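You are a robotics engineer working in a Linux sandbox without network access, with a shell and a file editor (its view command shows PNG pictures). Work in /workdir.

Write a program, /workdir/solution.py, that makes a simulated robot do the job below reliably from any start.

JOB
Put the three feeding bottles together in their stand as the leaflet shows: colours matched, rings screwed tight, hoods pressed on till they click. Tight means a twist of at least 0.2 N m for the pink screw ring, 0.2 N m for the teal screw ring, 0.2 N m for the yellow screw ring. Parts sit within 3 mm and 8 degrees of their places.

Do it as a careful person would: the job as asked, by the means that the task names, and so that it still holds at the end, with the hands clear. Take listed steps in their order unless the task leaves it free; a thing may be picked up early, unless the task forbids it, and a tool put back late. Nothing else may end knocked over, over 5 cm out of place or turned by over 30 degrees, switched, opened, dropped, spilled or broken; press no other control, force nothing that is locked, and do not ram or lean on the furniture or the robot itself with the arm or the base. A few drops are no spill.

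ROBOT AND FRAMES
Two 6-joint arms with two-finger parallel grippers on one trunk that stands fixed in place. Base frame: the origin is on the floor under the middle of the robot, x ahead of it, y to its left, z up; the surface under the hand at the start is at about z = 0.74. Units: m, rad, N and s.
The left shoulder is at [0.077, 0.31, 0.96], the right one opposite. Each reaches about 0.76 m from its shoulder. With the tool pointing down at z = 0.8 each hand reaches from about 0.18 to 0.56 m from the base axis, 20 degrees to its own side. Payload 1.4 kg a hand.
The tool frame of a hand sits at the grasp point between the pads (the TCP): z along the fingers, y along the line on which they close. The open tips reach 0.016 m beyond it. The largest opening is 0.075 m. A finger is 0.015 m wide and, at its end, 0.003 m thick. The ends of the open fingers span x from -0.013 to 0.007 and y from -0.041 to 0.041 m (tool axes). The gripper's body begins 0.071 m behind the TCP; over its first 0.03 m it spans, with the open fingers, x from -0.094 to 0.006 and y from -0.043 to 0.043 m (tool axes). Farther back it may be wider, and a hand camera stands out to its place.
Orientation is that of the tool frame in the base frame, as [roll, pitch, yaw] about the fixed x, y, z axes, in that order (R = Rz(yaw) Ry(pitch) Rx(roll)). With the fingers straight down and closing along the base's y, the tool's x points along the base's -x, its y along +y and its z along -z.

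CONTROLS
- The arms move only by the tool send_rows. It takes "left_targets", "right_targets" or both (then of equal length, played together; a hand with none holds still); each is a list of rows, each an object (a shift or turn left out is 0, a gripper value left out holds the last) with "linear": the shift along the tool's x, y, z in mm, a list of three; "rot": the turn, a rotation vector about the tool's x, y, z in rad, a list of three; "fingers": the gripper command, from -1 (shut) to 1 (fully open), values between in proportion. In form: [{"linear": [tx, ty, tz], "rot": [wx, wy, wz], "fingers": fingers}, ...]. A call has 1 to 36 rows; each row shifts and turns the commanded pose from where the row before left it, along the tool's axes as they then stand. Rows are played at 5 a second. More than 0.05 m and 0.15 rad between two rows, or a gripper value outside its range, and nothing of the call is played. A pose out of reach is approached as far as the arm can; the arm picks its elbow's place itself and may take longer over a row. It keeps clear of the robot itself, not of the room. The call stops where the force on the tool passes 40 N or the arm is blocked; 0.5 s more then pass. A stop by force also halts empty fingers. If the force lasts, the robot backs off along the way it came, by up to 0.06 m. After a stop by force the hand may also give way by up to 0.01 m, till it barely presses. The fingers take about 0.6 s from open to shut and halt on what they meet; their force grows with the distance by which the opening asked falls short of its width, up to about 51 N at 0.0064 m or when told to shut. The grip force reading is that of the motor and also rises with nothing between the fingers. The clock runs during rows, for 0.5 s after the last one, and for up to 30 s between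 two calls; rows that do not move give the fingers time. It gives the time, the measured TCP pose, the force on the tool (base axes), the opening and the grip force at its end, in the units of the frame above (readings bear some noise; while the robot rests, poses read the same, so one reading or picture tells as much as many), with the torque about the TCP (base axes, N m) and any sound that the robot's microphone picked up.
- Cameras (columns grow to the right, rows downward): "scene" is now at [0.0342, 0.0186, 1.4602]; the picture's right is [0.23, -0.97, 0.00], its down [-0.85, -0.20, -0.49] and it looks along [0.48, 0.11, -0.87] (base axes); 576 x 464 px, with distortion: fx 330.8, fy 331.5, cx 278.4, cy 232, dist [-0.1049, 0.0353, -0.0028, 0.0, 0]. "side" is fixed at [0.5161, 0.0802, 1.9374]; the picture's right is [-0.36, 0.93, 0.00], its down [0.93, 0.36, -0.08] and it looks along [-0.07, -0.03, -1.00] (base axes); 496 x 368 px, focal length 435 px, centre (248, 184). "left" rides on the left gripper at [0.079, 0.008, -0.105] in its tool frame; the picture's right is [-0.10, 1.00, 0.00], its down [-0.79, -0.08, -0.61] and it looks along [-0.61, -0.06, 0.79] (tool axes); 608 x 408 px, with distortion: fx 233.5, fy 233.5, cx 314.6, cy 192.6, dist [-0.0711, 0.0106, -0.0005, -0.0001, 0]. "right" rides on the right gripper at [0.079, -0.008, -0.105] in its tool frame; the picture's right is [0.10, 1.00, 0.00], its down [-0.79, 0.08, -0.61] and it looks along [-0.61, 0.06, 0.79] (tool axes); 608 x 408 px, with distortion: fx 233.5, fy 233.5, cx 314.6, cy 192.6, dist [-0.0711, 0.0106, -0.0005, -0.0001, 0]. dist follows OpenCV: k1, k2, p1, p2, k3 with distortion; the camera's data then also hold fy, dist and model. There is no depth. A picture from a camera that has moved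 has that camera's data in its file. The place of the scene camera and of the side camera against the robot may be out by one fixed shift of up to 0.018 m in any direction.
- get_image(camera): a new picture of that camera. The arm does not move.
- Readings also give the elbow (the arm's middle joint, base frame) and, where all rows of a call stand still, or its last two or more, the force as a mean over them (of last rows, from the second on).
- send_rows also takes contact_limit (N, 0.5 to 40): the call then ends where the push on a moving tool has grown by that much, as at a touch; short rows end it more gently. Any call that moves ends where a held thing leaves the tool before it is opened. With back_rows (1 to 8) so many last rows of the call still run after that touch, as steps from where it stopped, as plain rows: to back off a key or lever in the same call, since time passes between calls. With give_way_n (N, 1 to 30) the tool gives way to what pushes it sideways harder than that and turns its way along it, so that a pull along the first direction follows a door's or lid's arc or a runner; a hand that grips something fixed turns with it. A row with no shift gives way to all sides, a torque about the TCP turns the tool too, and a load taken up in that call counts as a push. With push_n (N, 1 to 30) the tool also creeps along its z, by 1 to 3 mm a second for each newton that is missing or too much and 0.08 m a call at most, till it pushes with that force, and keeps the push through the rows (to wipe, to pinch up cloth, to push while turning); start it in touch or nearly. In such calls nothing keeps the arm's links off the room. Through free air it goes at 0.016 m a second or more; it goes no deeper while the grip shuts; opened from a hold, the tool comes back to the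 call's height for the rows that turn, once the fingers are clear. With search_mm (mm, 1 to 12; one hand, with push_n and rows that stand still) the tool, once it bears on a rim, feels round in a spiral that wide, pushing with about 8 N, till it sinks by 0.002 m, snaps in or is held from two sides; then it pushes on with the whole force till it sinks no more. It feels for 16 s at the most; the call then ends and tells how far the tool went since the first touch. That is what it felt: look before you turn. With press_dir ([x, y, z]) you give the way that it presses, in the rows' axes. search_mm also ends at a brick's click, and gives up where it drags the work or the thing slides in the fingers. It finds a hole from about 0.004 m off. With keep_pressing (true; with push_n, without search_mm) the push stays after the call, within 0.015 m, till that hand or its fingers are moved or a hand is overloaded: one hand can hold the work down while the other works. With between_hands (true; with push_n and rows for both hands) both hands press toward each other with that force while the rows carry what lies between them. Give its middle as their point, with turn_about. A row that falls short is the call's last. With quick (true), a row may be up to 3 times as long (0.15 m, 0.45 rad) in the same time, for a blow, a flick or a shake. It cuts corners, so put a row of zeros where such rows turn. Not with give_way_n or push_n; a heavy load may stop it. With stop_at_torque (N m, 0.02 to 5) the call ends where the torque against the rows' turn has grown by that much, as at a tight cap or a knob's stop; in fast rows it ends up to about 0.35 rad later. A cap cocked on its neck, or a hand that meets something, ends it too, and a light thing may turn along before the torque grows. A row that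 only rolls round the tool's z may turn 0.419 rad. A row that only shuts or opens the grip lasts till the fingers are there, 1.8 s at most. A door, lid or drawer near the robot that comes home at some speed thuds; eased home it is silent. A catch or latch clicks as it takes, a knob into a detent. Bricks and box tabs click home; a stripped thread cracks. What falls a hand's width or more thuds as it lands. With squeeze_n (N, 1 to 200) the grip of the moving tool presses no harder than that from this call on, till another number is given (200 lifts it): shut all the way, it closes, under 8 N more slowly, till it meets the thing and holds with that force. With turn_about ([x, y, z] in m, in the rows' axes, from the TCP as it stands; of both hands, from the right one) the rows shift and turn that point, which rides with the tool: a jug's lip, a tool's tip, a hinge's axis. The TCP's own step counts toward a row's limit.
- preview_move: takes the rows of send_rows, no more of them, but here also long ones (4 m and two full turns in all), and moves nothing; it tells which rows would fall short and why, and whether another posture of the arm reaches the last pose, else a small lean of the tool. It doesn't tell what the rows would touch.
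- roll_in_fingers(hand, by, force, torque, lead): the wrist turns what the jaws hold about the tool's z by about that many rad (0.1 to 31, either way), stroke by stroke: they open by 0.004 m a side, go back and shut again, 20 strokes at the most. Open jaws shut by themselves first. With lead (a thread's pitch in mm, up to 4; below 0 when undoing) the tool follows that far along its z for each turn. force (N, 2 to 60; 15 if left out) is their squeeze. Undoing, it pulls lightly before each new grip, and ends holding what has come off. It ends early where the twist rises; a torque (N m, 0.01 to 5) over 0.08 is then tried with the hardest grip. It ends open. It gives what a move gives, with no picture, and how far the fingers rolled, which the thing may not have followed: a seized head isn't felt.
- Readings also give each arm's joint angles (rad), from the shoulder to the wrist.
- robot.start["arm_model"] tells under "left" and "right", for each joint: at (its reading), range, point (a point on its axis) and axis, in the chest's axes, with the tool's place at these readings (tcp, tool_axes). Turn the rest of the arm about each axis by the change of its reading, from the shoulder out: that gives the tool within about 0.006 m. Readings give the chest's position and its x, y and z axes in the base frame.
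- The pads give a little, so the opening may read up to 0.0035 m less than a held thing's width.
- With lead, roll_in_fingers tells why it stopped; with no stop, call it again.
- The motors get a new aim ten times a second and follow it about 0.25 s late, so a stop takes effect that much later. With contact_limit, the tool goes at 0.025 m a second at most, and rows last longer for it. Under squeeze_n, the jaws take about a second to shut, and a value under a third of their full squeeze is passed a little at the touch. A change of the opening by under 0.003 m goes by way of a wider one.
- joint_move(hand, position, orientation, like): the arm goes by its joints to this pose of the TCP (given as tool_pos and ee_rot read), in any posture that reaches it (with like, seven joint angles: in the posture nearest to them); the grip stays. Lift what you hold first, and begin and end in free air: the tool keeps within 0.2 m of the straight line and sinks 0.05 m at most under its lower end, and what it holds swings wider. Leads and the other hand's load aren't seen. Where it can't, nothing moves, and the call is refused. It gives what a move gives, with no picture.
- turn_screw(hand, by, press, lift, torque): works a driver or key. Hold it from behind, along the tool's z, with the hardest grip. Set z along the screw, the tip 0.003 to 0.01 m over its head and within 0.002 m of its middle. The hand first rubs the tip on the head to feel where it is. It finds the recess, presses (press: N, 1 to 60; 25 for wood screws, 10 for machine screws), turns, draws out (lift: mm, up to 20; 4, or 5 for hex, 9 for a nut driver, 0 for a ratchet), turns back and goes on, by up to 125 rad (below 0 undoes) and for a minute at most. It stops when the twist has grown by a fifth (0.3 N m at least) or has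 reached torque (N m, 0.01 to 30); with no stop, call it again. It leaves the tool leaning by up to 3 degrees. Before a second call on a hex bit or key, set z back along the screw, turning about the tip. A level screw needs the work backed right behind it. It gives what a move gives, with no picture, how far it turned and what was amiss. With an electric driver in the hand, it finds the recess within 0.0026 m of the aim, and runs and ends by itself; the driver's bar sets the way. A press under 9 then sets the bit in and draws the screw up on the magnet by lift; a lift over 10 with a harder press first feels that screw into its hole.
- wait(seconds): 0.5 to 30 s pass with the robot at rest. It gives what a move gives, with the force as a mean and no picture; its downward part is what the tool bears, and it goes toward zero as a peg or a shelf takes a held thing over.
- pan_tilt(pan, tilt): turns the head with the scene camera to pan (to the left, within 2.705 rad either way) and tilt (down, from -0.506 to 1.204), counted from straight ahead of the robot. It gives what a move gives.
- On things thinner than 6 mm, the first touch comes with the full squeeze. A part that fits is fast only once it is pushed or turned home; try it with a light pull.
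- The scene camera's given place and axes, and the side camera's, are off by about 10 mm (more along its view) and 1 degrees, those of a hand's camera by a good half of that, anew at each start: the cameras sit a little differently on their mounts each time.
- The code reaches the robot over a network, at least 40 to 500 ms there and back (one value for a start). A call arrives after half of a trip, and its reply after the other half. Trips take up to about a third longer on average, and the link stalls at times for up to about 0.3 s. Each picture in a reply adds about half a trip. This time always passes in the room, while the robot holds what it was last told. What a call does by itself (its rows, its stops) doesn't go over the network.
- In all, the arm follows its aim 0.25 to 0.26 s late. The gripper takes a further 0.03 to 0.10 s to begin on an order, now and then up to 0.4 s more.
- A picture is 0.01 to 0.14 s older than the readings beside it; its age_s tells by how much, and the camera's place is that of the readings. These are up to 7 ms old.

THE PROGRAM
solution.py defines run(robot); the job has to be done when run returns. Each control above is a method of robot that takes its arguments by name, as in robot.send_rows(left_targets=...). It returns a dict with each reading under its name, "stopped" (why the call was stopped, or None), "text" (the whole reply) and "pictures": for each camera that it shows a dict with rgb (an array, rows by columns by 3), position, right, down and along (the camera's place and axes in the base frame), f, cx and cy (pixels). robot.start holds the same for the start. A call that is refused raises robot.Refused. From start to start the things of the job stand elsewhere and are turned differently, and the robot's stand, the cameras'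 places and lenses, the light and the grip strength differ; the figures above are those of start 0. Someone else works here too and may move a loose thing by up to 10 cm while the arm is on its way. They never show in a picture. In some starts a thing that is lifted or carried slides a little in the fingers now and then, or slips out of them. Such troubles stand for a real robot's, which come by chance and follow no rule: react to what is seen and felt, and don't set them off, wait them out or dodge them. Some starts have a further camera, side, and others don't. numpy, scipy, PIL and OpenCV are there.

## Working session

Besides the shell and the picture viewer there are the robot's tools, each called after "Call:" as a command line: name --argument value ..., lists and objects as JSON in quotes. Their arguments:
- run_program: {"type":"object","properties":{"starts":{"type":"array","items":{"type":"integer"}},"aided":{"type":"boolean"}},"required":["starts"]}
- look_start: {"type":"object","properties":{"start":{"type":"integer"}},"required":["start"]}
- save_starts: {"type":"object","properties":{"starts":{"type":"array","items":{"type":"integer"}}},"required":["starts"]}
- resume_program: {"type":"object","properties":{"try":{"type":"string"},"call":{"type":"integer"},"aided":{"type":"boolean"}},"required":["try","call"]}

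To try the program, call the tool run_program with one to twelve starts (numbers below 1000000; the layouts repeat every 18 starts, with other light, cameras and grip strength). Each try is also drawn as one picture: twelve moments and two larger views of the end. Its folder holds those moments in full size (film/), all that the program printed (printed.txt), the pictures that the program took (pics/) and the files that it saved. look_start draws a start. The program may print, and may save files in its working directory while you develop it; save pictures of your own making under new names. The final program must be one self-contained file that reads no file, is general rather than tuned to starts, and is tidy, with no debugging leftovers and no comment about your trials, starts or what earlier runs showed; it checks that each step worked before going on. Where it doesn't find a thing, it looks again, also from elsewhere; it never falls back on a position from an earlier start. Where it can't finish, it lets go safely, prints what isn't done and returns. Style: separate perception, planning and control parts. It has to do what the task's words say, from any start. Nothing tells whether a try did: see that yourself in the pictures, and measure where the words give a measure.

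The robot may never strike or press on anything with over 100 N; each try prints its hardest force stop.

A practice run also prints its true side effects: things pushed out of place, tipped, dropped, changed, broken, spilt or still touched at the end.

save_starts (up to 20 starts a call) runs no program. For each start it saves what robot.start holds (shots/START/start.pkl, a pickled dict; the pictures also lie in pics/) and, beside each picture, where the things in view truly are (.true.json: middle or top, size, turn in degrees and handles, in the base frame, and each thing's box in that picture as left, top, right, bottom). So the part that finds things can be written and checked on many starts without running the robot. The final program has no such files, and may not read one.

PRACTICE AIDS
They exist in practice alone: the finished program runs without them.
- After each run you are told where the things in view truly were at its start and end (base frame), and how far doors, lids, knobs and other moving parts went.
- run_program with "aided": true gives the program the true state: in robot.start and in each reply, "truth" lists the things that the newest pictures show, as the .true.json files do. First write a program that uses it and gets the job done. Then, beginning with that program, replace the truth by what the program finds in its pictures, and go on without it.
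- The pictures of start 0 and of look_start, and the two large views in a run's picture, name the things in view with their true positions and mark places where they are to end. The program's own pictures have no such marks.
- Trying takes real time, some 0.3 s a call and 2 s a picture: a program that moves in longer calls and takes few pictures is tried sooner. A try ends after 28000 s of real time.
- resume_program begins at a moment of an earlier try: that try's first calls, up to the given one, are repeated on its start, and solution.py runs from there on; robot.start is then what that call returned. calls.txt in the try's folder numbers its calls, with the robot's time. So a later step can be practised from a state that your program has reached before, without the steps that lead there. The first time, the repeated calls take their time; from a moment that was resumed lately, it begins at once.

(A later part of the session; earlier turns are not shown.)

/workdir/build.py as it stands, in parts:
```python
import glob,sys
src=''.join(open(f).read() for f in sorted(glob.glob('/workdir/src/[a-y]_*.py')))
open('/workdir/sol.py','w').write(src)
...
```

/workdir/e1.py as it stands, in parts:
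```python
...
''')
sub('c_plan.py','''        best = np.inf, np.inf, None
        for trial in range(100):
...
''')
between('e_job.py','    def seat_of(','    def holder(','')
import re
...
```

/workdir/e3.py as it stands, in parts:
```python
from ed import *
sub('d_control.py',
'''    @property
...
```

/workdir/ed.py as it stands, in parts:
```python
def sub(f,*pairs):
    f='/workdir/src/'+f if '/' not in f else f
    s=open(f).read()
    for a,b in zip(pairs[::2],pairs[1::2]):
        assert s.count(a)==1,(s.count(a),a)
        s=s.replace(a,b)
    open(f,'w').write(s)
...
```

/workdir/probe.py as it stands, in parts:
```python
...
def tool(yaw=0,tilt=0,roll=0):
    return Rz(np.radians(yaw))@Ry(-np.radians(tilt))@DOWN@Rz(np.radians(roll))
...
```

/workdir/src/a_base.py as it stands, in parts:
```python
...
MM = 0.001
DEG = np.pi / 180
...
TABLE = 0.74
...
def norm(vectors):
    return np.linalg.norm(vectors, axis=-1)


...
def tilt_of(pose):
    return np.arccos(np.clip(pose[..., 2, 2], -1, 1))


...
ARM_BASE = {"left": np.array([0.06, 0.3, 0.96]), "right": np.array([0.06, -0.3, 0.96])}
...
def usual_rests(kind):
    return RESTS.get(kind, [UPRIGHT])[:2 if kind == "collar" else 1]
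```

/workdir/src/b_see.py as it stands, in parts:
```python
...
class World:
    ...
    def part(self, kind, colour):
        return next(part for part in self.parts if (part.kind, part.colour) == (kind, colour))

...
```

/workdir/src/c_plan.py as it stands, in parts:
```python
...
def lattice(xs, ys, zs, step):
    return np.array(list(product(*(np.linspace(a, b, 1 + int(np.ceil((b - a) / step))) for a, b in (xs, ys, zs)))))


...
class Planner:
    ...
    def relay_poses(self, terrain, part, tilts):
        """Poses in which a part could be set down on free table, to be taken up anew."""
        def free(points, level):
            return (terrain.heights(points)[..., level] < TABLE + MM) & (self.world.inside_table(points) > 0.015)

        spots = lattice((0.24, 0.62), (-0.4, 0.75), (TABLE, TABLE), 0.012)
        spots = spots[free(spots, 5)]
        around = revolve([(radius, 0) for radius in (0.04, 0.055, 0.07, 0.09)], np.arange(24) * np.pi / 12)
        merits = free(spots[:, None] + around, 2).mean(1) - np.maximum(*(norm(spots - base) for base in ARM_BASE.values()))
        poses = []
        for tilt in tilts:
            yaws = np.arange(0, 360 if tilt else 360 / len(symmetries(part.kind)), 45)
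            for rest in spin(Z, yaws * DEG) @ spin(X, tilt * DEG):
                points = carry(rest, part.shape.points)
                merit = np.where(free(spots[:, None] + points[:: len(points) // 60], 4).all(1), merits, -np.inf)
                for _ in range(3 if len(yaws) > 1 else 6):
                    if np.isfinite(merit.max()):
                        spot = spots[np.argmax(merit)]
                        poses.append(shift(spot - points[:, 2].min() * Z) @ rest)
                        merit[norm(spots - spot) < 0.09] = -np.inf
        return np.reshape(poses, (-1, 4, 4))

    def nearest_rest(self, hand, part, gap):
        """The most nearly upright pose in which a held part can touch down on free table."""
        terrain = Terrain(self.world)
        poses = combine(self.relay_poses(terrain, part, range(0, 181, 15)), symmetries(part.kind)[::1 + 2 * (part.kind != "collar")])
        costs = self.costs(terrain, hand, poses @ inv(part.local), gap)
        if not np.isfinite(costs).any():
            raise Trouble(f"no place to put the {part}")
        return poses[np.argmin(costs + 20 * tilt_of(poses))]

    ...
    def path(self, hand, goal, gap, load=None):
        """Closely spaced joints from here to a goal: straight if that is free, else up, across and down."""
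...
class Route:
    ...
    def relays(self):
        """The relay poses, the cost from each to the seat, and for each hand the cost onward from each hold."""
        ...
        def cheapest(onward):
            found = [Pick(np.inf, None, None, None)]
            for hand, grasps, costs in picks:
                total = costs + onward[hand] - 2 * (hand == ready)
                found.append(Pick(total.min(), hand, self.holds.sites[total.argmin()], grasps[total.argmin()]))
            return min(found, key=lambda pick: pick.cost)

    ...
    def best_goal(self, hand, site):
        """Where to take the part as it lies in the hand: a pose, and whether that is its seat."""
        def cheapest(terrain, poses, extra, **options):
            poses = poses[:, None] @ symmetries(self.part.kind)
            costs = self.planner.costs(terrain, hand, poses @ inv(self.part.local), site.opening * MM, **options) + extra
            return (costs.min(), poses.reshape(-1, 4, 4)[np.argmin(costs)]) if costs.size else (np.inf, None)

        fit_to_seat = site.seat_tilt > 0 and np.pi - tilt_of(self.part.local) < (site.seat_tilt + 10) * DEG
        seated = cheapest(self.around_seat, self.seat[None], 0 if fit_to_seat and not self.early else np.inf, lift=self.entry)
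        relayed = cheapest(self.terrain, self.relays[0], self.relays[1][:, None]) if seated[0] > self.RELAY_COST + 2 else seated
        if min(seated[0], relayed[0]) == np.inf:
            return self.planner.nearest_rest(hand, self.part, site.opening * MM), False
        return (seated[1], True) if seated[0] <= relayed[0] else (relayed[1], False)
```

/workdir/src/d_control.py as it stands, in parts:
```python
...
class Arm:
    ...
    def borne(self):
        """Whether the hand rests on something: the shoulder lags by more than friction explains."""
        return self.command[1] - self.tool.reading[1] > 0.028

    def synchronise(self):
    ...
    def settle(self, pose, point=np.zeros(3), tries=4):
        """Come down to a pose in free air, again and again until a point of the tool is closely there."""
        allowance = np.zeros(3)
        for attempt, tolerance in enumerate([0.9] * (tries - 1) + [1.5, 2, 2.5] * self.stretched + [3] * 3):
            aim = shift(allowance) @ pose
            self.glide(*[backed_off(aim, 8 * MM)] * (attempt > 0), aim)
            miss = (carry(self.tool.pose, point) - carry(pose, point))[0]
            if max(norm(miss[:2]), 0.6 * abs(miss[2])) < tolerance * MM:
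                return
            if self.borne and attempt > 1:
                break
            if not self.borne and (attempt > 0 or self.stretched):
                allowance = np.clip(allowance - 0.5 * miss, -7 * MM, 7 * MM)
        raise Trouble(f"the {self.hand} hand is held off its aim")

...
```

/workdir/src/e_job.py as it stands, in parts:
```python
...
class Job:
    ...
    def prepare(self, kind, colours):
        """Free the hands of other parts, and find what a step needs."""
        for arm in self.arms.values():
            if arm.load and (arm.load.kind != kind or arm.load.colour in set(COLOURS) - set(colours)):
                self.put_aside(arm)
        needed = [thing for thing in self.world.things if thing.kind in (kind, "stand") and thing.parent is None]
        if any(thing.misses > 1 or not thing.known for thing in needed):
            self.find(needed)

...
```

```bash
cd /workdir; cp -r src src_046; cat > /tmp/e.py <<'EOF'
import sys; sys.path.insert(0,'/workdir')
from ed import sub
sub('d_control.py', '''        return self.command[1] - self.tool.reading[1] > 0.028
''','''        return self.command[1] - self.tool.reading[1] > (0.036 if self.stretched else 0.028)
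''',
'''[1.5, 2, 2.5] * self.stretched + [3] * 3):''','''[1.5, 2, 2, 2.5, 2.5, 3] * self.stretched + [3] * 3):''',
'''allowance = np.clip(allowance - 0.5 * miss, -7 * MM, 7 * MM)''','''allowance = np.clip(allowance - (0.5 if attempt < 3 else 0.3) * miss, -7 * MM, 7 * MM)''')
sub('e_job.py', '''        needed = [thing for thing in self.world.things if thing.kind in (kind, "stand") and thing.parent is None]
''','''        kinds = ["stand"] if any(arm.load for arm in self.arms.values()) else ["stand", kind]
        needed = [thing for thing in self.world.things if thing.kind in kinds and thing.parent is None]
''')
sub('c_plan.py', '''        """The most nearly upright pose in which a held part can touch down on free table."""''',
'''        """The pose nearest to its usual rest in which a held part can touch down on free table."""''',
'''        return poses[np.argmin(costs + 20 * tilt_of(poses))]''',
'''        return poses[np.argmin(costs + 20 * abs(tilt_of(poses) - usual_rests(part.kind)[-1][0] * DEG))]''',
'''        """Poses in which a part could be set down on free table, to be taken up anew."""''',
'''        """Poses in which a part could be set down on free table, between the arms or close by, to be taken up anew."""''',
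'''        spots = lattice((0.24, 0.62), (-0.4, 0.75), (TABLE, TABLE), 0.012)''',
'''        spots = lattice((0.24, 0.68), (-0.46, 0.75), (TABLE, TABLE), 0.012)''',
'''        merits = free(spots[:, None] + around, 2).mean(1) - np.maximum(*(norm(spots - base) for base in ARM_BASE.values()))
''','''        room = free(spots[:, None] + around, 2).mean(1)
        central, close = np.maximum(*(norm(spots - base) for base in ARM_BASE.values())), norm(spots - part.position)
''',
'''                merit = np.where(free(spots[:, None] + points[:: len(points) // 60], 4).all(1), merits, -np.inf)
                for _ in range(3 if len(yaws) > 1 else 6):
                    if np.isfinite(merit.max()):
                        spot = spots[np.argmax(merit)]
''','''                merit = np.where(free(spots[:, None] + points[:: len(points) // 60], 4).all(1), room, -np.inf)
                for distance in [central] * 3 + [close] if len(yaws) > 1 else [central] * 6 + [close] * 4:
                    if np.isfinite(merit.max()):
                        spot = spots[np.argmax(merit - distance)]
''',
'''        relayed = cheapest(self.terrain, self.relays[0], self.relays[1][:, None]) if seated[0] > self.RELAY_COST + 2 else seated
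        if min(seated[0], relayed[0]) == np.inf:
''','''        relayed = seated
        if seated[0] > self.RELAY_COST + 2:
            poses, onward, _ = self.relays
            risk = 25 * (1 - site.firmness) * norm(poses[:, :3, 3] - self.part.position)
            relayed = cheapest(self.terrain, poses, (onward + risk)[:, None])
        if min(seated[0], relayed[0]) == np.inf:
''')
EOF
cat ed.py; python3 /tmp/e.py; python3 build.py; cat mock.py; cat par.sh
```

```text
def sub(f,*pairs):
    f='/workdir/src/'+f if '/' not in f else f
    s=open(f).read()
    for a,b in zip(pairs[::2],pairs[1::2]):
        assert s.count(a)==1,(s.count(a),a)
        s=s.replace(a,b)
    open(f,'w').write(s)
def between(f,a,b,new):
    f='/workdir/src/'+f
    s=open(f).read();assert s.count(a)==1,(s.count(a),a);i=s.index(a);j=s.index(b,i+1) if b else len(s)
    open(f,'w').write(s[:i]+new+s[j:])
# runs the job on an ideal kinematic robot without pictures: catches crashes and planning dead ends
import os,build,sol as S,time,sys,pickle
from dv import *
from sol import *
import tk
C0=tk.job('035_14',tk.calls('035_14','st')[0]).world.cameras
class Fake:
    class Refused(Exception): pass
    def __init__(s):
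        s.T={h:link_frames(PARKED[h])[-1] for h in HANDS};s.gap={h:.075 for h in HANDS};s.start=s.read();s.n=0
    def read(s,**k):
        r=dict(stopped=None,heard='snap',clock=0)
        for h in HANDS: r.update({h+'_tool_pos':s.T[h][:3,3]+ARM_BASE[h],h+'_ee_rot':Rotation.from_matrix(s.T[h][:3,:3]).as_euler('xyz'),h+'_finger_gap':s.gap[h],h+'_force':[0,0,0],h+'_joint angles':[0]*7})
        return r
    def joint_move(s,**k): return s.read()
def send(a,C,fingers=None,**k):
    R=a.link.robot;C=np.array(C);assert np.isfinite(C).all();R.n+=1
    over=np.maximum(C-JOINT_HIGH,JOINT_LOW-C).max()
    if over>0.004: out.append('clip%d'%(over*1000))
    a.command=np.clip(C[-1],JOINT_LOW,JOINT_HIGH);q=a.tool.reading
    for c in np.clip(C,JOINT_LOW,JOINT_HIGH): q=np.clip(q,c-Arm.LEADS[1],c-Arm.LEADS[0])
    R.T[a.hand]=link_frames(q)[-1]
    if fingers is not None: R.gap[a.hand]=(fingers+1)/2*.075 if fingers>-1 else R.w
    a.heard_click=True;a.link.call('joint_move')
    return 'torque' if 'stop_at_torque' in k and J.turned[R.c]>490*DEG else None
Arm.send=send;S.yielding0=yielding
o_push=Arm.push
Arm.push=lambda a,P,F,x,**k:o_push(a,P,0*np.array(F),x,**k)
def w(name,f):
    o=getattr(Job,name);setattr(Job,name,lambda s,*a,**k:(f(s,*a),o(s,*a,**k))[1])
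w('close_on',lambda s,arm,p,k:(setattr(s.link.robot,'w',k.site.width*MM),out.append(arm.hand[0].upper()+('(%d)'%SITES[p.kind].index(k.site) if k.site.cost>=2 else ''))))
w('grip_to_turn',lambda s,p,*a:(setattr(s.link.robot,'w',.056),setattr(s.link.robot,'c',p.colour)))
o_g=Job.grip_to_turn
def g(s,p,a,pr):
    r=o_g(s,p,a,pr);out.append('.' if pr!=FIRM_PRESS else 'N%d%s%d'%(r[2].press,'-+'[int(r[2].side@s.world.stand.pose[:3,1]>0)],r[2].angle/DEG));return r
Job.grip_to_turn=g
w('prepare',lambda s,k,c:out.append('|'+k[:2]+' ' if len(c)==3 else ' '))
Job.survey=lambda s:None;Job.look=lambda s,*a:set(s.world.things);Link.picture=lambda s,c:s.world.cameras[c].picture
World.track=lambda s,*a,**k:set(s.things);World.seen_askew=lambda *a:(True,None);World.find_turn=lambda *a:True
S.print=lambda *a:out.append(' <%s> '%a[0])
o_p=Planner.path
def path(s,*a):
    try:
        q=o_p(s,*a);room=s.clearance(Terrain(s.world),a[0],q,a[2],load=a[3])
        if room.min()<min(room[0],room[-1],.012)-.002: out.append('[room %d %d %d]'%(room[0]*1000,room.min()*1000,room[-1]*1000))
        return q
    except Trouble: pickle.dump((s.world.tools[a[0]].joints,a[:3]),open('v/path.pkl','wb'));print('path',(s.world.tools[a[0]].joints/DEG).round(),(a[1]/DEG).round(),s.world.tools[a[0]].position,s.world.tools[a[0]].frames(a[1])[-1,:3,3],s.clearance(Terrain(s.world),a[0],np.array([s.world.tools[a[0]].joints,a[1]]),a[2],load=a[3]));raise
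Planner.path=path
for s in map(int,sys.argv[1:]):
    W=pickle.load(open(f'v/W{s}.pkl','rb'));out=[];t0=time.time()
    for t in W.things: t.refuted=False;t.tried_grasps=[];t.may_have_fallen=False;t.misses=0;t.times_seen=3
    for h in C0: W.cameras[h].picture=C0[h].picture
    S.World=lambda:W;J=Job(Fake());S.World=World;J.planner.random=np.random.default_rng();J.TRIES=3
    for i,p in enumerate(W.parts[:3*STEPS.index(os.environ.get('FROM','bottle'))]):
        c=COLOURS[i%3];J.done.add((p.kind,c));p.place(*((W.stand,inv(W.stand.pose)@W.well(c)) if i<3 else (J.bottles[c],shift(SEATS[p.kind]*Z))),1,1);J.bring_forward=lambda p:0
    J.work();J.finish();print(s,'%.0fs'%(time.time()-t0),J.link.robot.n,''.join(out).replace('All three bottles are put together.','ok'))
export OPENBLAS_NUM_THREADS=1; python3 build.py; (python3 $1 0 1 2 3 4 5 6 7 8 > v/1.txt 2>&1 & sleep 1; python3 $1 9 10 11 12 13 14 15 16 17 >v/2.txt 2>&1; wait); cat v/1.txt v/2.txt | cut -c1-400
```

```bash
cd /workdir; sed -n 1,450p src/b_see.py
```

```text
# ======================================================================================
# Perception: pictures
# ======================================================================================

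BORDER = 30


@lru_cache(None)
def undistortion(width, height, fx, fy, cx, cy, distortion):
    lens = np.array([[fx, 0, cx], [0, fy, cy], [0, 0, 1]])
    ideal = np.array([[fx, 0, cx + BORDER], [0, fx, cy + BORDER], [0, 0, 1]])
    u, v = cv2.initUndistortRectifyMap(lens, np.array(distortion, float), None, ideal,
                                       (width + 2 * BORDER, height + 2 * BORDER), cv2.CV_32FC1)
    return u, v, (u >= 0) & (u <= width - 1) & (v >= 0) & (v <= height - 1)


def sample(image, pixels, order=cv2.INTER_LINEAR):
    return cv2.remap(image, pixels.astype(np.float32), None, order)


def pick_pixels(image, pixels):
    index = np.clip(np.round(pixels).astype(int), 0, np.array(image.shape[1::-1]) - 1)
    return image[index[..., 1], index[..., 0]]


def grow(mask, pixels):
    return cv2.dilate(mask.view(np.uint8), np.ones((2 * pixels + 1,) * 2, np.uint8)).view(bool)


def unblurred(strength, low, high):
    """Membership by the strength of a colour, without the fringe that bleeds out of a strong patch."""
    peak = cv2.dilate(strength, np.ones((7, 7), np.uint8))
    return ramp(strength, low, high) * ramp(strength / np.maximum(peak, low), 0.3, 0.55)


class Picture:
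    """An undistorted picture with a map from 0 to 1 for each colour class."""

    def __init__(self, data, camera):
        self.camera = camera
        self.focal = data["f"]
        self.centre = np.array([data["cx"], data["cy"]]) + BORDER
        rgb = np.asarray(data["rgb"], np.uint8)
        u, v, self.valid = undistortion(rgb.shape[1], rgb.shape[0], data["f"], data.get("fy", data["f"]),
                                        data["cx"], data["cy"], tuple(data.get("dist", [0] * 5)))
        self.rgb = cv2.remap(rgb, u, v, cv2.INTER_CUBIC, borderMode=cv2.BORDER_REPLICATE)
        self.size = np.array(self.valid.shape[::-1])
        smooth = cv2.GaussianBlur(self.rgb.astype(np.float32), (0, 0), 0.7)
        self.lab = cv2.cvtColor(smooth / 255, cv2.COLOR_RGB2Lab) * np.float32([0.7, 1, 1])
        self.classes = self._classify(*cv2.split(cv2.log(smooth + 6)))
        self.classes["grey edge"] = np.minimum(np.hypot(*np.gradient(self.lab[..., 0])), 2) * self.classes["grey"]

    def _classify(self, red, green, blue):
        """Colours are judged against the wood of the table, which takes out cast and exposure."""
        a, b = red - green, green - blue
        spots = np.stack(np.meshgrid(np.arange(0.3, 0.9, 0.015), np.arange(-0.4, 0.7, 0.015), [TABLE]), -1)
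        pixels = self.project(spots.reshape(-1, 3))
        found = np.stack([pick_pixels(channel, pixels) for channel in (a, b, green)], 1)
        wood = (pick_pixels(self.valid, pixels) & (abs(found[:, 0] - 0.19) < 0.13) & (found[:, 2] > 4.5)
                & (abs(found[:, 0] + found[:, 1] - 0.52) < 0.22))
        if self.camera.picture is not None:
            wood &= abs(found[:, 1] - self.camera.wood[1]) < 0.07
        if wood.sum() > 150:
            self.camera.wood = np.median(found[wood], 0).tolist()
        wood_a, wood_b, wood_light = self.camera.wood
        a, b, light = a - wood_a + 0.165, b - wood_b + 0.28, green - wood_light
        off_wood = b - 1.7 * a
        tone = a + b + 0.45 * light
        plain = ramp(abs(off_wood), 0.2, 0.1)
        cool = ramp(0.35 * a - b - 0.24 * light, -0.045, 0.0)
        return {
            "pink": unblurred(-off_wood, 0.1, 0.25),
            "teal": unblurred(off_wood, 0.1, 0.22) * ramp(a, 0.03, -0.05) * (1 - cool),
            "yellow": unblurred(off_wood - 0.3 * np.maximum(a - 0.2, 0), 0.04, 0.14) * ramp(a, -0.01, 0.04),
            "blue": ramp(a + 0.3 * b + 0.13 * light, 0.0, -0.08) * ramp(off_wood, 0.02, 0.08) * cool,
            "white": plain * ramp(tone, 0.0, 0.08) * ramp(tone, 0.33, 0.23) * ramp(light, -0.65, -0.35),
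            "grey": plain * ramp(tone, 0.16, 0.02),
            "dark": (ramp(green - float(np.median(green[:260:8, ::8])), -0.17, -0.43)
                     * ramp(cv2.dilate(cv2.blur(green, (5, 5)), np.ones((31, 31), np.uint8)) - green, 0.1, 0.25)),
            "wood": plain * ramp(tone, 0.31, 0.38) * ramp(a + b, 0.75, 0.65) * ramp(light, -0.6, -0.45),
        }

    def extract(self, colours):
        """A light copy that holds nothing but some of the colour classes."""
        extract = copy(self)
        extract.rgb = extract.lab = None
        extract.classes = {colour: self.classes[colour] for colour in colours}
        return extract

    def project(self, points):
        return self.to_pixels(carry(inv(self.camera.pose), points))

    def to_pixels(self, seen):
        return self.centre + self.focal * seen[..., :2] / np.maximum(seen[..., 2:], 0.005)

    def on_level(self, pixel, height):
        """Where the ray through a pixel comes down to a height; None if it does not."""
        eye = self.camera.pose
        ray = eye[:3, :3] @ np.r_[(pixel - self.centre) / self.focal, 1]
        return eye[:3, 3] + ray * (height - eye[2, 3]) / ray[2] if ray[2] < -0.15 * norm(ray) else None


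Patch = namedtuple("Patch", "depth colour sharp pixels points")


def sketch(picture, shape, colour, seen_pose):
    """The convex patches that a shape covers in a picture, for a pose given from the camera."""
    seen = carry(seen_pose, shape.points)
    pixels, depths = picture.to_pixels(seen).astype(np.float32), norm(seen)
    means = np.add.reduceat(seen, shape.starts[:-1]) / np.diff(shape.starts)[:, None]
    patches = []
    for piece, start, end, depth in zip(shape.pieces, shape.starts, shape.starts[1:], norm(means)):
        ahead = start + np.flatnonzero(seen[start:end, 2] > 0.015)
        if len(ahead) > 2:
            hull = ahead[cv2.convexHull(pixels[ahead], returnPoints=False)[:, 0]]
            patches.append(Patch(float(depths.max() if piece.flat else depth), piece.colour or colour, piece.sharp,
                                 pixels[hull], shape.points[hull]))
    return patches


class Window:
    """A rectangle of a picture in which patches are painted from far to near."""

    def __init__(self, picture, patches, margin):
        pixels = np.concatenate([patch.pixels for patch in patches])
        self.low = np.clip(pixels.min(0).astype(int), 0, picture.size - 1) - margin
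        self.high = np.clip(pixels.max(0).astype(int), 0, picture.size - 1) + margin + 2

    def cut(self, image):
        out = np.zeros((self.high - self.low)[::-1], image.dtype)
        (left, top), (right, bottom) = np.maximum(self.low, 0), np.minimum(self.high, image.shape[::-1])
        out[top - self.low[1]:bottom - self.low[1], left - self.low[0]:right - self.low[0]] = image[top:bottom, left:right]
        return out

    def depth(self, patches):
        out = np.full((self.high - self.low)[::-1], np.inf, np.float32)
        for patch in sorted(patches, key=lambda patch: -patch.depth):
            cv2.fillConvexPoly(out, ((patch.pixels - self.low) * 16).astype(np.int32), patch.depth, shift=4)
        return out

    def mask(self, patches):
        return np.isfinite(self.depth(patches))


# ======================================================================================
# Perception: one Kalman filter over a tree of uncertain poses
# ======================================================================================

class Filter:
    def __init__(self):
        self.nodes = []
        self.covariance = np.zeros((0, 0))

    def add(self, node, size):
        self.nodes.append(node)
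        self.covariance = np.pad(self.covariance, (0, size))
        return slice(len(self.covariance) - size, len(self.covariance))

    def update(self, jacobian, information, pull):
        """Take in a measurement of jacobian @ error, given in information form."""
        cross = self.covariance @ jacobian.T
        gain = cross @ inv(np.eye(len(pull)) + information @ jacobian @ cross)
        covariance = self.covariance - gain @ information @ cross.T
        self.covariance = (covariance + covariance.T) / 2
        correction = gain @ pull
        for node in self.nodes:
            node.nudge(correction[node.slot])


class Node:
    """A pose relative to a parent; its error is a small move in its own axes."""

    def __init__(self, belief, size=6):
        self.belief = belief
        self.slot = belief.add(self, size)
        self.parent = None
        self.local = np.eye(4)

    @property
    def pose(self):
        return self.local if self.parent is None else self.parent.pose @ self.local

    @property
    def position(self):
        return self.pose[:3, 3]

    def place(self, parent, local, *spreads):
        """Start afresh at a pose."""
        self.parent, self.local = parent, local
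        self.belief.covariance[self.slot] = self.belief.covariance[:, self.slot] = 0
        self.loosen(self.spread(*spreads))

    def spread(self, mm, degrees, pivot=None):
        """A covariance from spreads along and about the parent's axes; turns are about the origin or a pivot."""
        axes = adjoint(inv(self.local) @ shift(self.local[:3, 3] if pivot is None else pivot))
        return axes @ np.diag(np.r_[np.ones(3) * mm * MM, np.ones(3) * degrees * DEG] ** 2) @ axes.T

    def loosen(self, covariance):
        self.belief.covariance[self.slot, self.slot] += covariance

    def change_axes(self, change):
        """Move the pose by a known change in its own axes."""
        carried, covariance = adjoint(inv(change)), self.belief.covariance
        covariance[self.slot] = carried @ covariance[self.slot]
        covariance[:, self.slot] = covariance[:, self.slot] @ carried.T
        self.local = self.local @ change

    def nudge(self, delta):
        self.local = self.local @ small_move(delta)

    def own_motion(self):
        return adjoint(self.pose)

    def motion(self):
        """How the errors of the whole filter move this pose in the base frame."""
        out = np.zeros((6, len(self.belief.covariance))) if self.parent is None else self.parent.motion()
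        out[:, self.slot] = self.own_motion()
        return out


class Camera(Node):
    def __init__(self, belief):
        super().__init__(belief)
        self.wood = (0.165, 0.28, 5.1)
        self.picture = None


class Tool(Node):
    """Where a hand truly is: the joint readings plus offsets, sag and an error that drifts with posture."""

    OFFSET_SPREAD = np.array([12, 12, 15, 30, 35, 25]) * 1e-3
    DRIFT_SPREAD = np.array([1.5, 1.5, 2, 3, 3, 3]) * 1e-3
    SAG = np.array([0, 0.8, 0, 8.5, 13, 0]) * 1e-3
    BACKLASH = np.array([2.8, 0.9, 0.3, 0.3, 1.1, 0.8]) * 1e-3

    def __init__(self, belief, hand):
        super().__init__(belief, 12)
        self.parent = Node(belief)
        self.parent.place(None, shift(ARM_BASE[hand]) @ spin(Y, -DEG), 4, (0.4, 0.5, 0))
        self.loosen(np.diag(np.r_[self.OFFSET_SPREAD, self.DRIFT_SPREAD] ** 2))
        self.offset, self.drift, self.reading, self.bend, self.side = np.zeros((5, 6))

    @property
    def joints(self):
        return self.reading + self.bend + self.offset + self.drift

    def follow(self, reading):
        """Take a new joint reading; the drifting error fades with the way gone."""
        step = reading - self.reading
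        kept = np.exp(-norm(step) / 1.5)
        drift = slice(self.slot.start + 6, self.slot.stop)
        self.belief.covariance[drift] *= kept
        self.belief.covariance[:, drift] *= kept
        self.belief.covariance[drift, drift] += (1 - kept**2) * np.diag(self.DRIFT_SPREAD**2)
        self.side = np.clip(self.side + step / 0.004, -1, 1)
        self.reading, self.drift = reading, self.drift * kept
        self.bend = self.SAG * gravity_torques(reading) - self.BACKLASH * self.side
        self.nudge(np.zeros(12))

    def reading_for(self, joints, side=0):
        plain = joints - self.offset - self.drift
        return plain - self.SAG * gravity_torques(plain) + self.BACKLASH * side

    def solve(self, tools):
        return solve_joints(inv(self.parent.pose) @ tools)

    def frames(self, joints):
        return self.parent.pose @ link_frames(joints)

    def nudge(self, delta):
        self.offset, self.drift = self.offset + delta[:6], self.drift + delta[6:]
        self.local = link_frames(self.joints)[-1]

    def own_motion(self):
        origins, axes = joint_lines(self.frames(self.joints))
        return np.tile(np.c_[np.cross(origins, axes), axes].T, 2)


class Thing(Node):
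    def __init__(self, belief, kind, colour):
        super().__init__(belief)
        self.kind, self.colour, self.shape = kind, colour, SHAPES.get(kind)
        self.known = self.may_have_fallen = self.refuted = False
        self.misses = self.times_seen = 0
        self.sightings, self.tried_grasps = [], []

    def __str__(self):
        return f"{self.colour} {self.kind}"

    def spread(self, *spreads):
        """A round part's turn about its own axis cannot be seen and is left alone."""
        free = np.r_[np.ones(5), self.kind == "collar" or self.kind not in STEPS]
        return super().spread(*spreads) * np.outer(free, free)

    def place(self, parent, local, *spreads):
        super().place(parent, local, *spreads)
        self.known, self.refuted, self.misses, self.sightings = True, False, 0, []

    @property
    def lost(self):
        return self.misses > 0 or self.times_seen < 2

    @property
    def leeway(self):
        """How far from its last place the thing may turn up."""
        return np.inf if self.misses > 3 or self.times_seen < 2 else max(0.13 * self.lost, 2 * self.shape.radius)

    def lose(self):
        """The thing has fallen, and may be anywhere."""
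        self.place(None, self.pose, 0, 0)
        self.known, self.may_have_fallen, self.times_seen = False, True, 0

    def rides_on(self, other):
        return self.parent is other or isinstance(self.parent, Thing) and self.parent.rides_on(other)


# ======================================================================================
# Perception: fitting one thing to one picture
# ======================================================================================

def best_shift(picture, own, others, reach, spread=np.inf):
    """Slide patches over the colour classes: the best shift, the pixels explained, and their share."""
    window = Window(picture, own, reach + 3)
    own_depth, other_depth = window.depth(own), window.depth(others)
    inside = np.isfinite(own_depth)
    open_view = window.cut(picture.valid) & (other_depth > np.median([patch.depth for patch in own]))
    core = (slice(reach, -reach),) * 2
    score = 0
    for colour in sorted({patch.colour for patch in own}):
        taken = grow(window.mask([patch for patch in others if patch.colour == colour]), 1)
        evidence = (2 * window.cut(picture.classes[colour]) - 1) * (open_view & ~taken)
        template = inside & (window.depth([patch for patch in own if patch.colour == colour]) == own_depth)
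        score = score + cv2.matchTemplate(evidence, template[core].astype(np.float32), cv2.TM_CCORR)
        if colour == own[0].colour:
            band = grow(inside, 3) & ~grow(inside, 1)
            score -= cv2.matchTemplate(np.maximum(evidence, 0), band[core].astype(np.float32), cv2.TM_CCORR)
    area = max(inside[core].sum(), 1)
    steps = np.arange(-reach, reach + 1)
    row, column = np.unravel_index(np.argmax(score - 0.01 * area * (steps**2 + steps[:, None] ** 2) / spread**2),
                                   score.shape)
    return np.array([steps[column], steps[row]], float), score[row, column], score[row, column] / area


class Fit:
    """The small move of a thing that lays its outline on the colour edges of a picture."""

    EDGE_NOISE = 1.2
    MODEL_ERROR = np.r_[[0.25 * MM] * 3, [0.1 * DEG] * 3]
    ROUGHNESS = {"tube tray": 6, "post tray": 6}
    # clear plastic mirrors its surroundings near its outline and loses its colour there
    FRINGE = {"bottle": 8 * MM, "hood": 3 * MM}

    def __init__(self, picture, thing, others, prior, roam=False):
        self.picture, self.thing, self.others = picture, thing, others
        self.prior = prior + 1e-12 * np.eye(6)
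        self.start = inv(picture.camera.pose) @ thing.pose
        self.delta, self.pull, self.information = np.zeros(6), np.zeros(6), np.zeros((6, 6))
        self.support = self.surprise = self.fill = 0.0
        self.fringe = int(self.FRINGE.get(thing.kind, 0) * picture.focal / norm(self.start[:3, 3]))
        # away from the table a teat looks like the walls and the paper behind it, so any edge has to do
        self.any_edge = thing.kind == "teat" and thing.position[2] > TABLE + 0.03
        self.in_view = self._share_in_view()
        if self.in_view > (0.3 if thing.kind in STEPS and not isinstance(thing.parent, Thing) else 0.12):
            self._refine(self._roam() if roam else self._slide())

    @property
    def good(self):
        faint = self.thing.colour == "yellow" and self.thing.kind in ("bottle", "hood")
        support, fill = (0.66, 0.2) if self.any_edge else (0.38, 0.35) if faint else (0.55, 0.45)
        return self.support > support and self.fill > fill and self.surprise < 25

    def beats(self, rival):
        return self.good and (rival is None or not rival.good or self.support > rival.support + 0.12)

    def _sketch(self):
        return sketch(self.picture, self.thing.shape, self.thing.colour, self.start @ small_move(self.delta))

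    def _share_in_view(self):
        points = self.thing.shape.points
        seen = carry(self.start, points[:: 1 + len(points) // 150])
        pixels = self.picture.to_pixels(seen)
        shown = pick_pixels(self.picture.valid, pixels) & (seen[:, 2] > 0.02)
        shown &= ((pixels > 0) & (pixels < self.picture.size)).all(1)
        own = self._sketch() if shown.any() else []
        if not own:
            return 0.0
        window = Window(self.picture, own, 2)
        return np.mean(shown & (pick_pixels(window.depth(self.others), pixels - window.low) > norm(seen)))

    def _pixel_jacobian(self, points, directions):
        """How a small move of the thing carries its points along directions in the picture."""
        pose = self.start @ small_move(self.delta)
        seen = carry(pose, points)
        push = np.c_[directions, -(directions * seen[:, :2]).sum(1) / seen[:, 2]] * self.picture.focal / seen[:, 2:]
        return np.c_[push @ self.start[:3, :3], np.cross(points, push @ pose[:3, :3])]

    def _slide(self):
        """Take out the bulk of the error by a shift in the picture; gives the covariance that is left."""
        own = self._sketch()
        points, pixels = (np.concatenate(part) for part in zip(*[(patch.points, patch.pixels) for patch in own]))
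        shown = ((pixels > 0) & (pixels < self.picture.size)).all(1)
        if not shown.any():
            return self.prior
        jacobian = self._pixel_jacobian(np.tile(points[shown].mean(0), (2, 1)), np.eye(2))
        scatter = jacobian @ self.prior @ jacobian.T
        spread = np.sqrt(scatter.diagonal().max())
        if spread < 1.5:
            return self.prior
        moved = best_shift(self.picture, own, self.others, int(min(3 * spread, 50)), spread)[0]
        gain = self.prior @ jacobian.T @ inv(scatter + 2 * np.eye(2))
        self.delta = gain @ moved
        return self.prior - gain @ jacobian @ self.prior

    def _roam(self):
        """Try many poses at once and narrow in on those whose outline runs along edges; gives the covariance left."""
        picture, covariance, random = self.picture, self.prior, np.random.default_rng(0)
        shown = picture.valid.astype(np.float32)
        for patch in self.others:
            if patch.depth < norm(self.start[:3, 3]) or patch.colour == "dark":
                cv2.fillConvexPoly(shown, patch.pixels.astype(np.int32), 0)
        for width in (7, 5, 4, 3, 2, 2):
            for colour, *outline in self._outline():
                points, _, normals = (values[:: 1 + len(values) // 100] for values in outline)
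                deltas = random.multivariate_normal(self.delta, covariance, 1000)
                moved = points @ Rotation.from_rotvec(-deltas[:, 3:]).as_matrix() + deltas[:, None, :3]
                pixels = picture.to_pixels(carry(self.start, moved))
                inside, outside = pixels - width * normals, pixels + width * normals
                contrast = ramp(norm(sample(picture.lab, inside) - sample(picture.lab, outside)), 2, 10)
                member = picture.classes[colour]
                ending = sample(member, inside - self.fringe * normals) - sample(member, outside) * (not self.any_edge)
                scores = ((contrast + ending - 1) * sample(shown, outside)).mean(1)
                best = deltas[np.argsort(0.005 * (deltas @ inv(self.prior) * deltas).sum(1) - scores)[:50]]
                self.delta, covariance = best.mean(0), 1.5 * np.cov(best.T)
        return covariance

    def _outline(self):
        """Points of the visible outline for each colour: on the thing, in the picture, and outward normals."""
        own = self._sketch()
        if not own:
            return
        window = Window(self.picture, own, 4)
        pose = self.start @ small_move(self.delta)
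        farthest = max(patch.depth for patch in own)
        cover = window.depth(self.others + [patch._replace(depth=0) for patch in own
                                            if not patch.sharp and patch.depth < farthest])
        cover = cv2.erode(np.where(window.cut(self.picture.valid), cover, 0), np.ones((5, 5), np.uint8))
        for colour in sorted({patch.colour for patch in own if patch.sharp}):
            patches = [patch for patch in own if patch.sharp and patch.colour == colour]
            depth = window.depth(patches)
            clear = np.isfinite(depth) & (depth <= cover)
```

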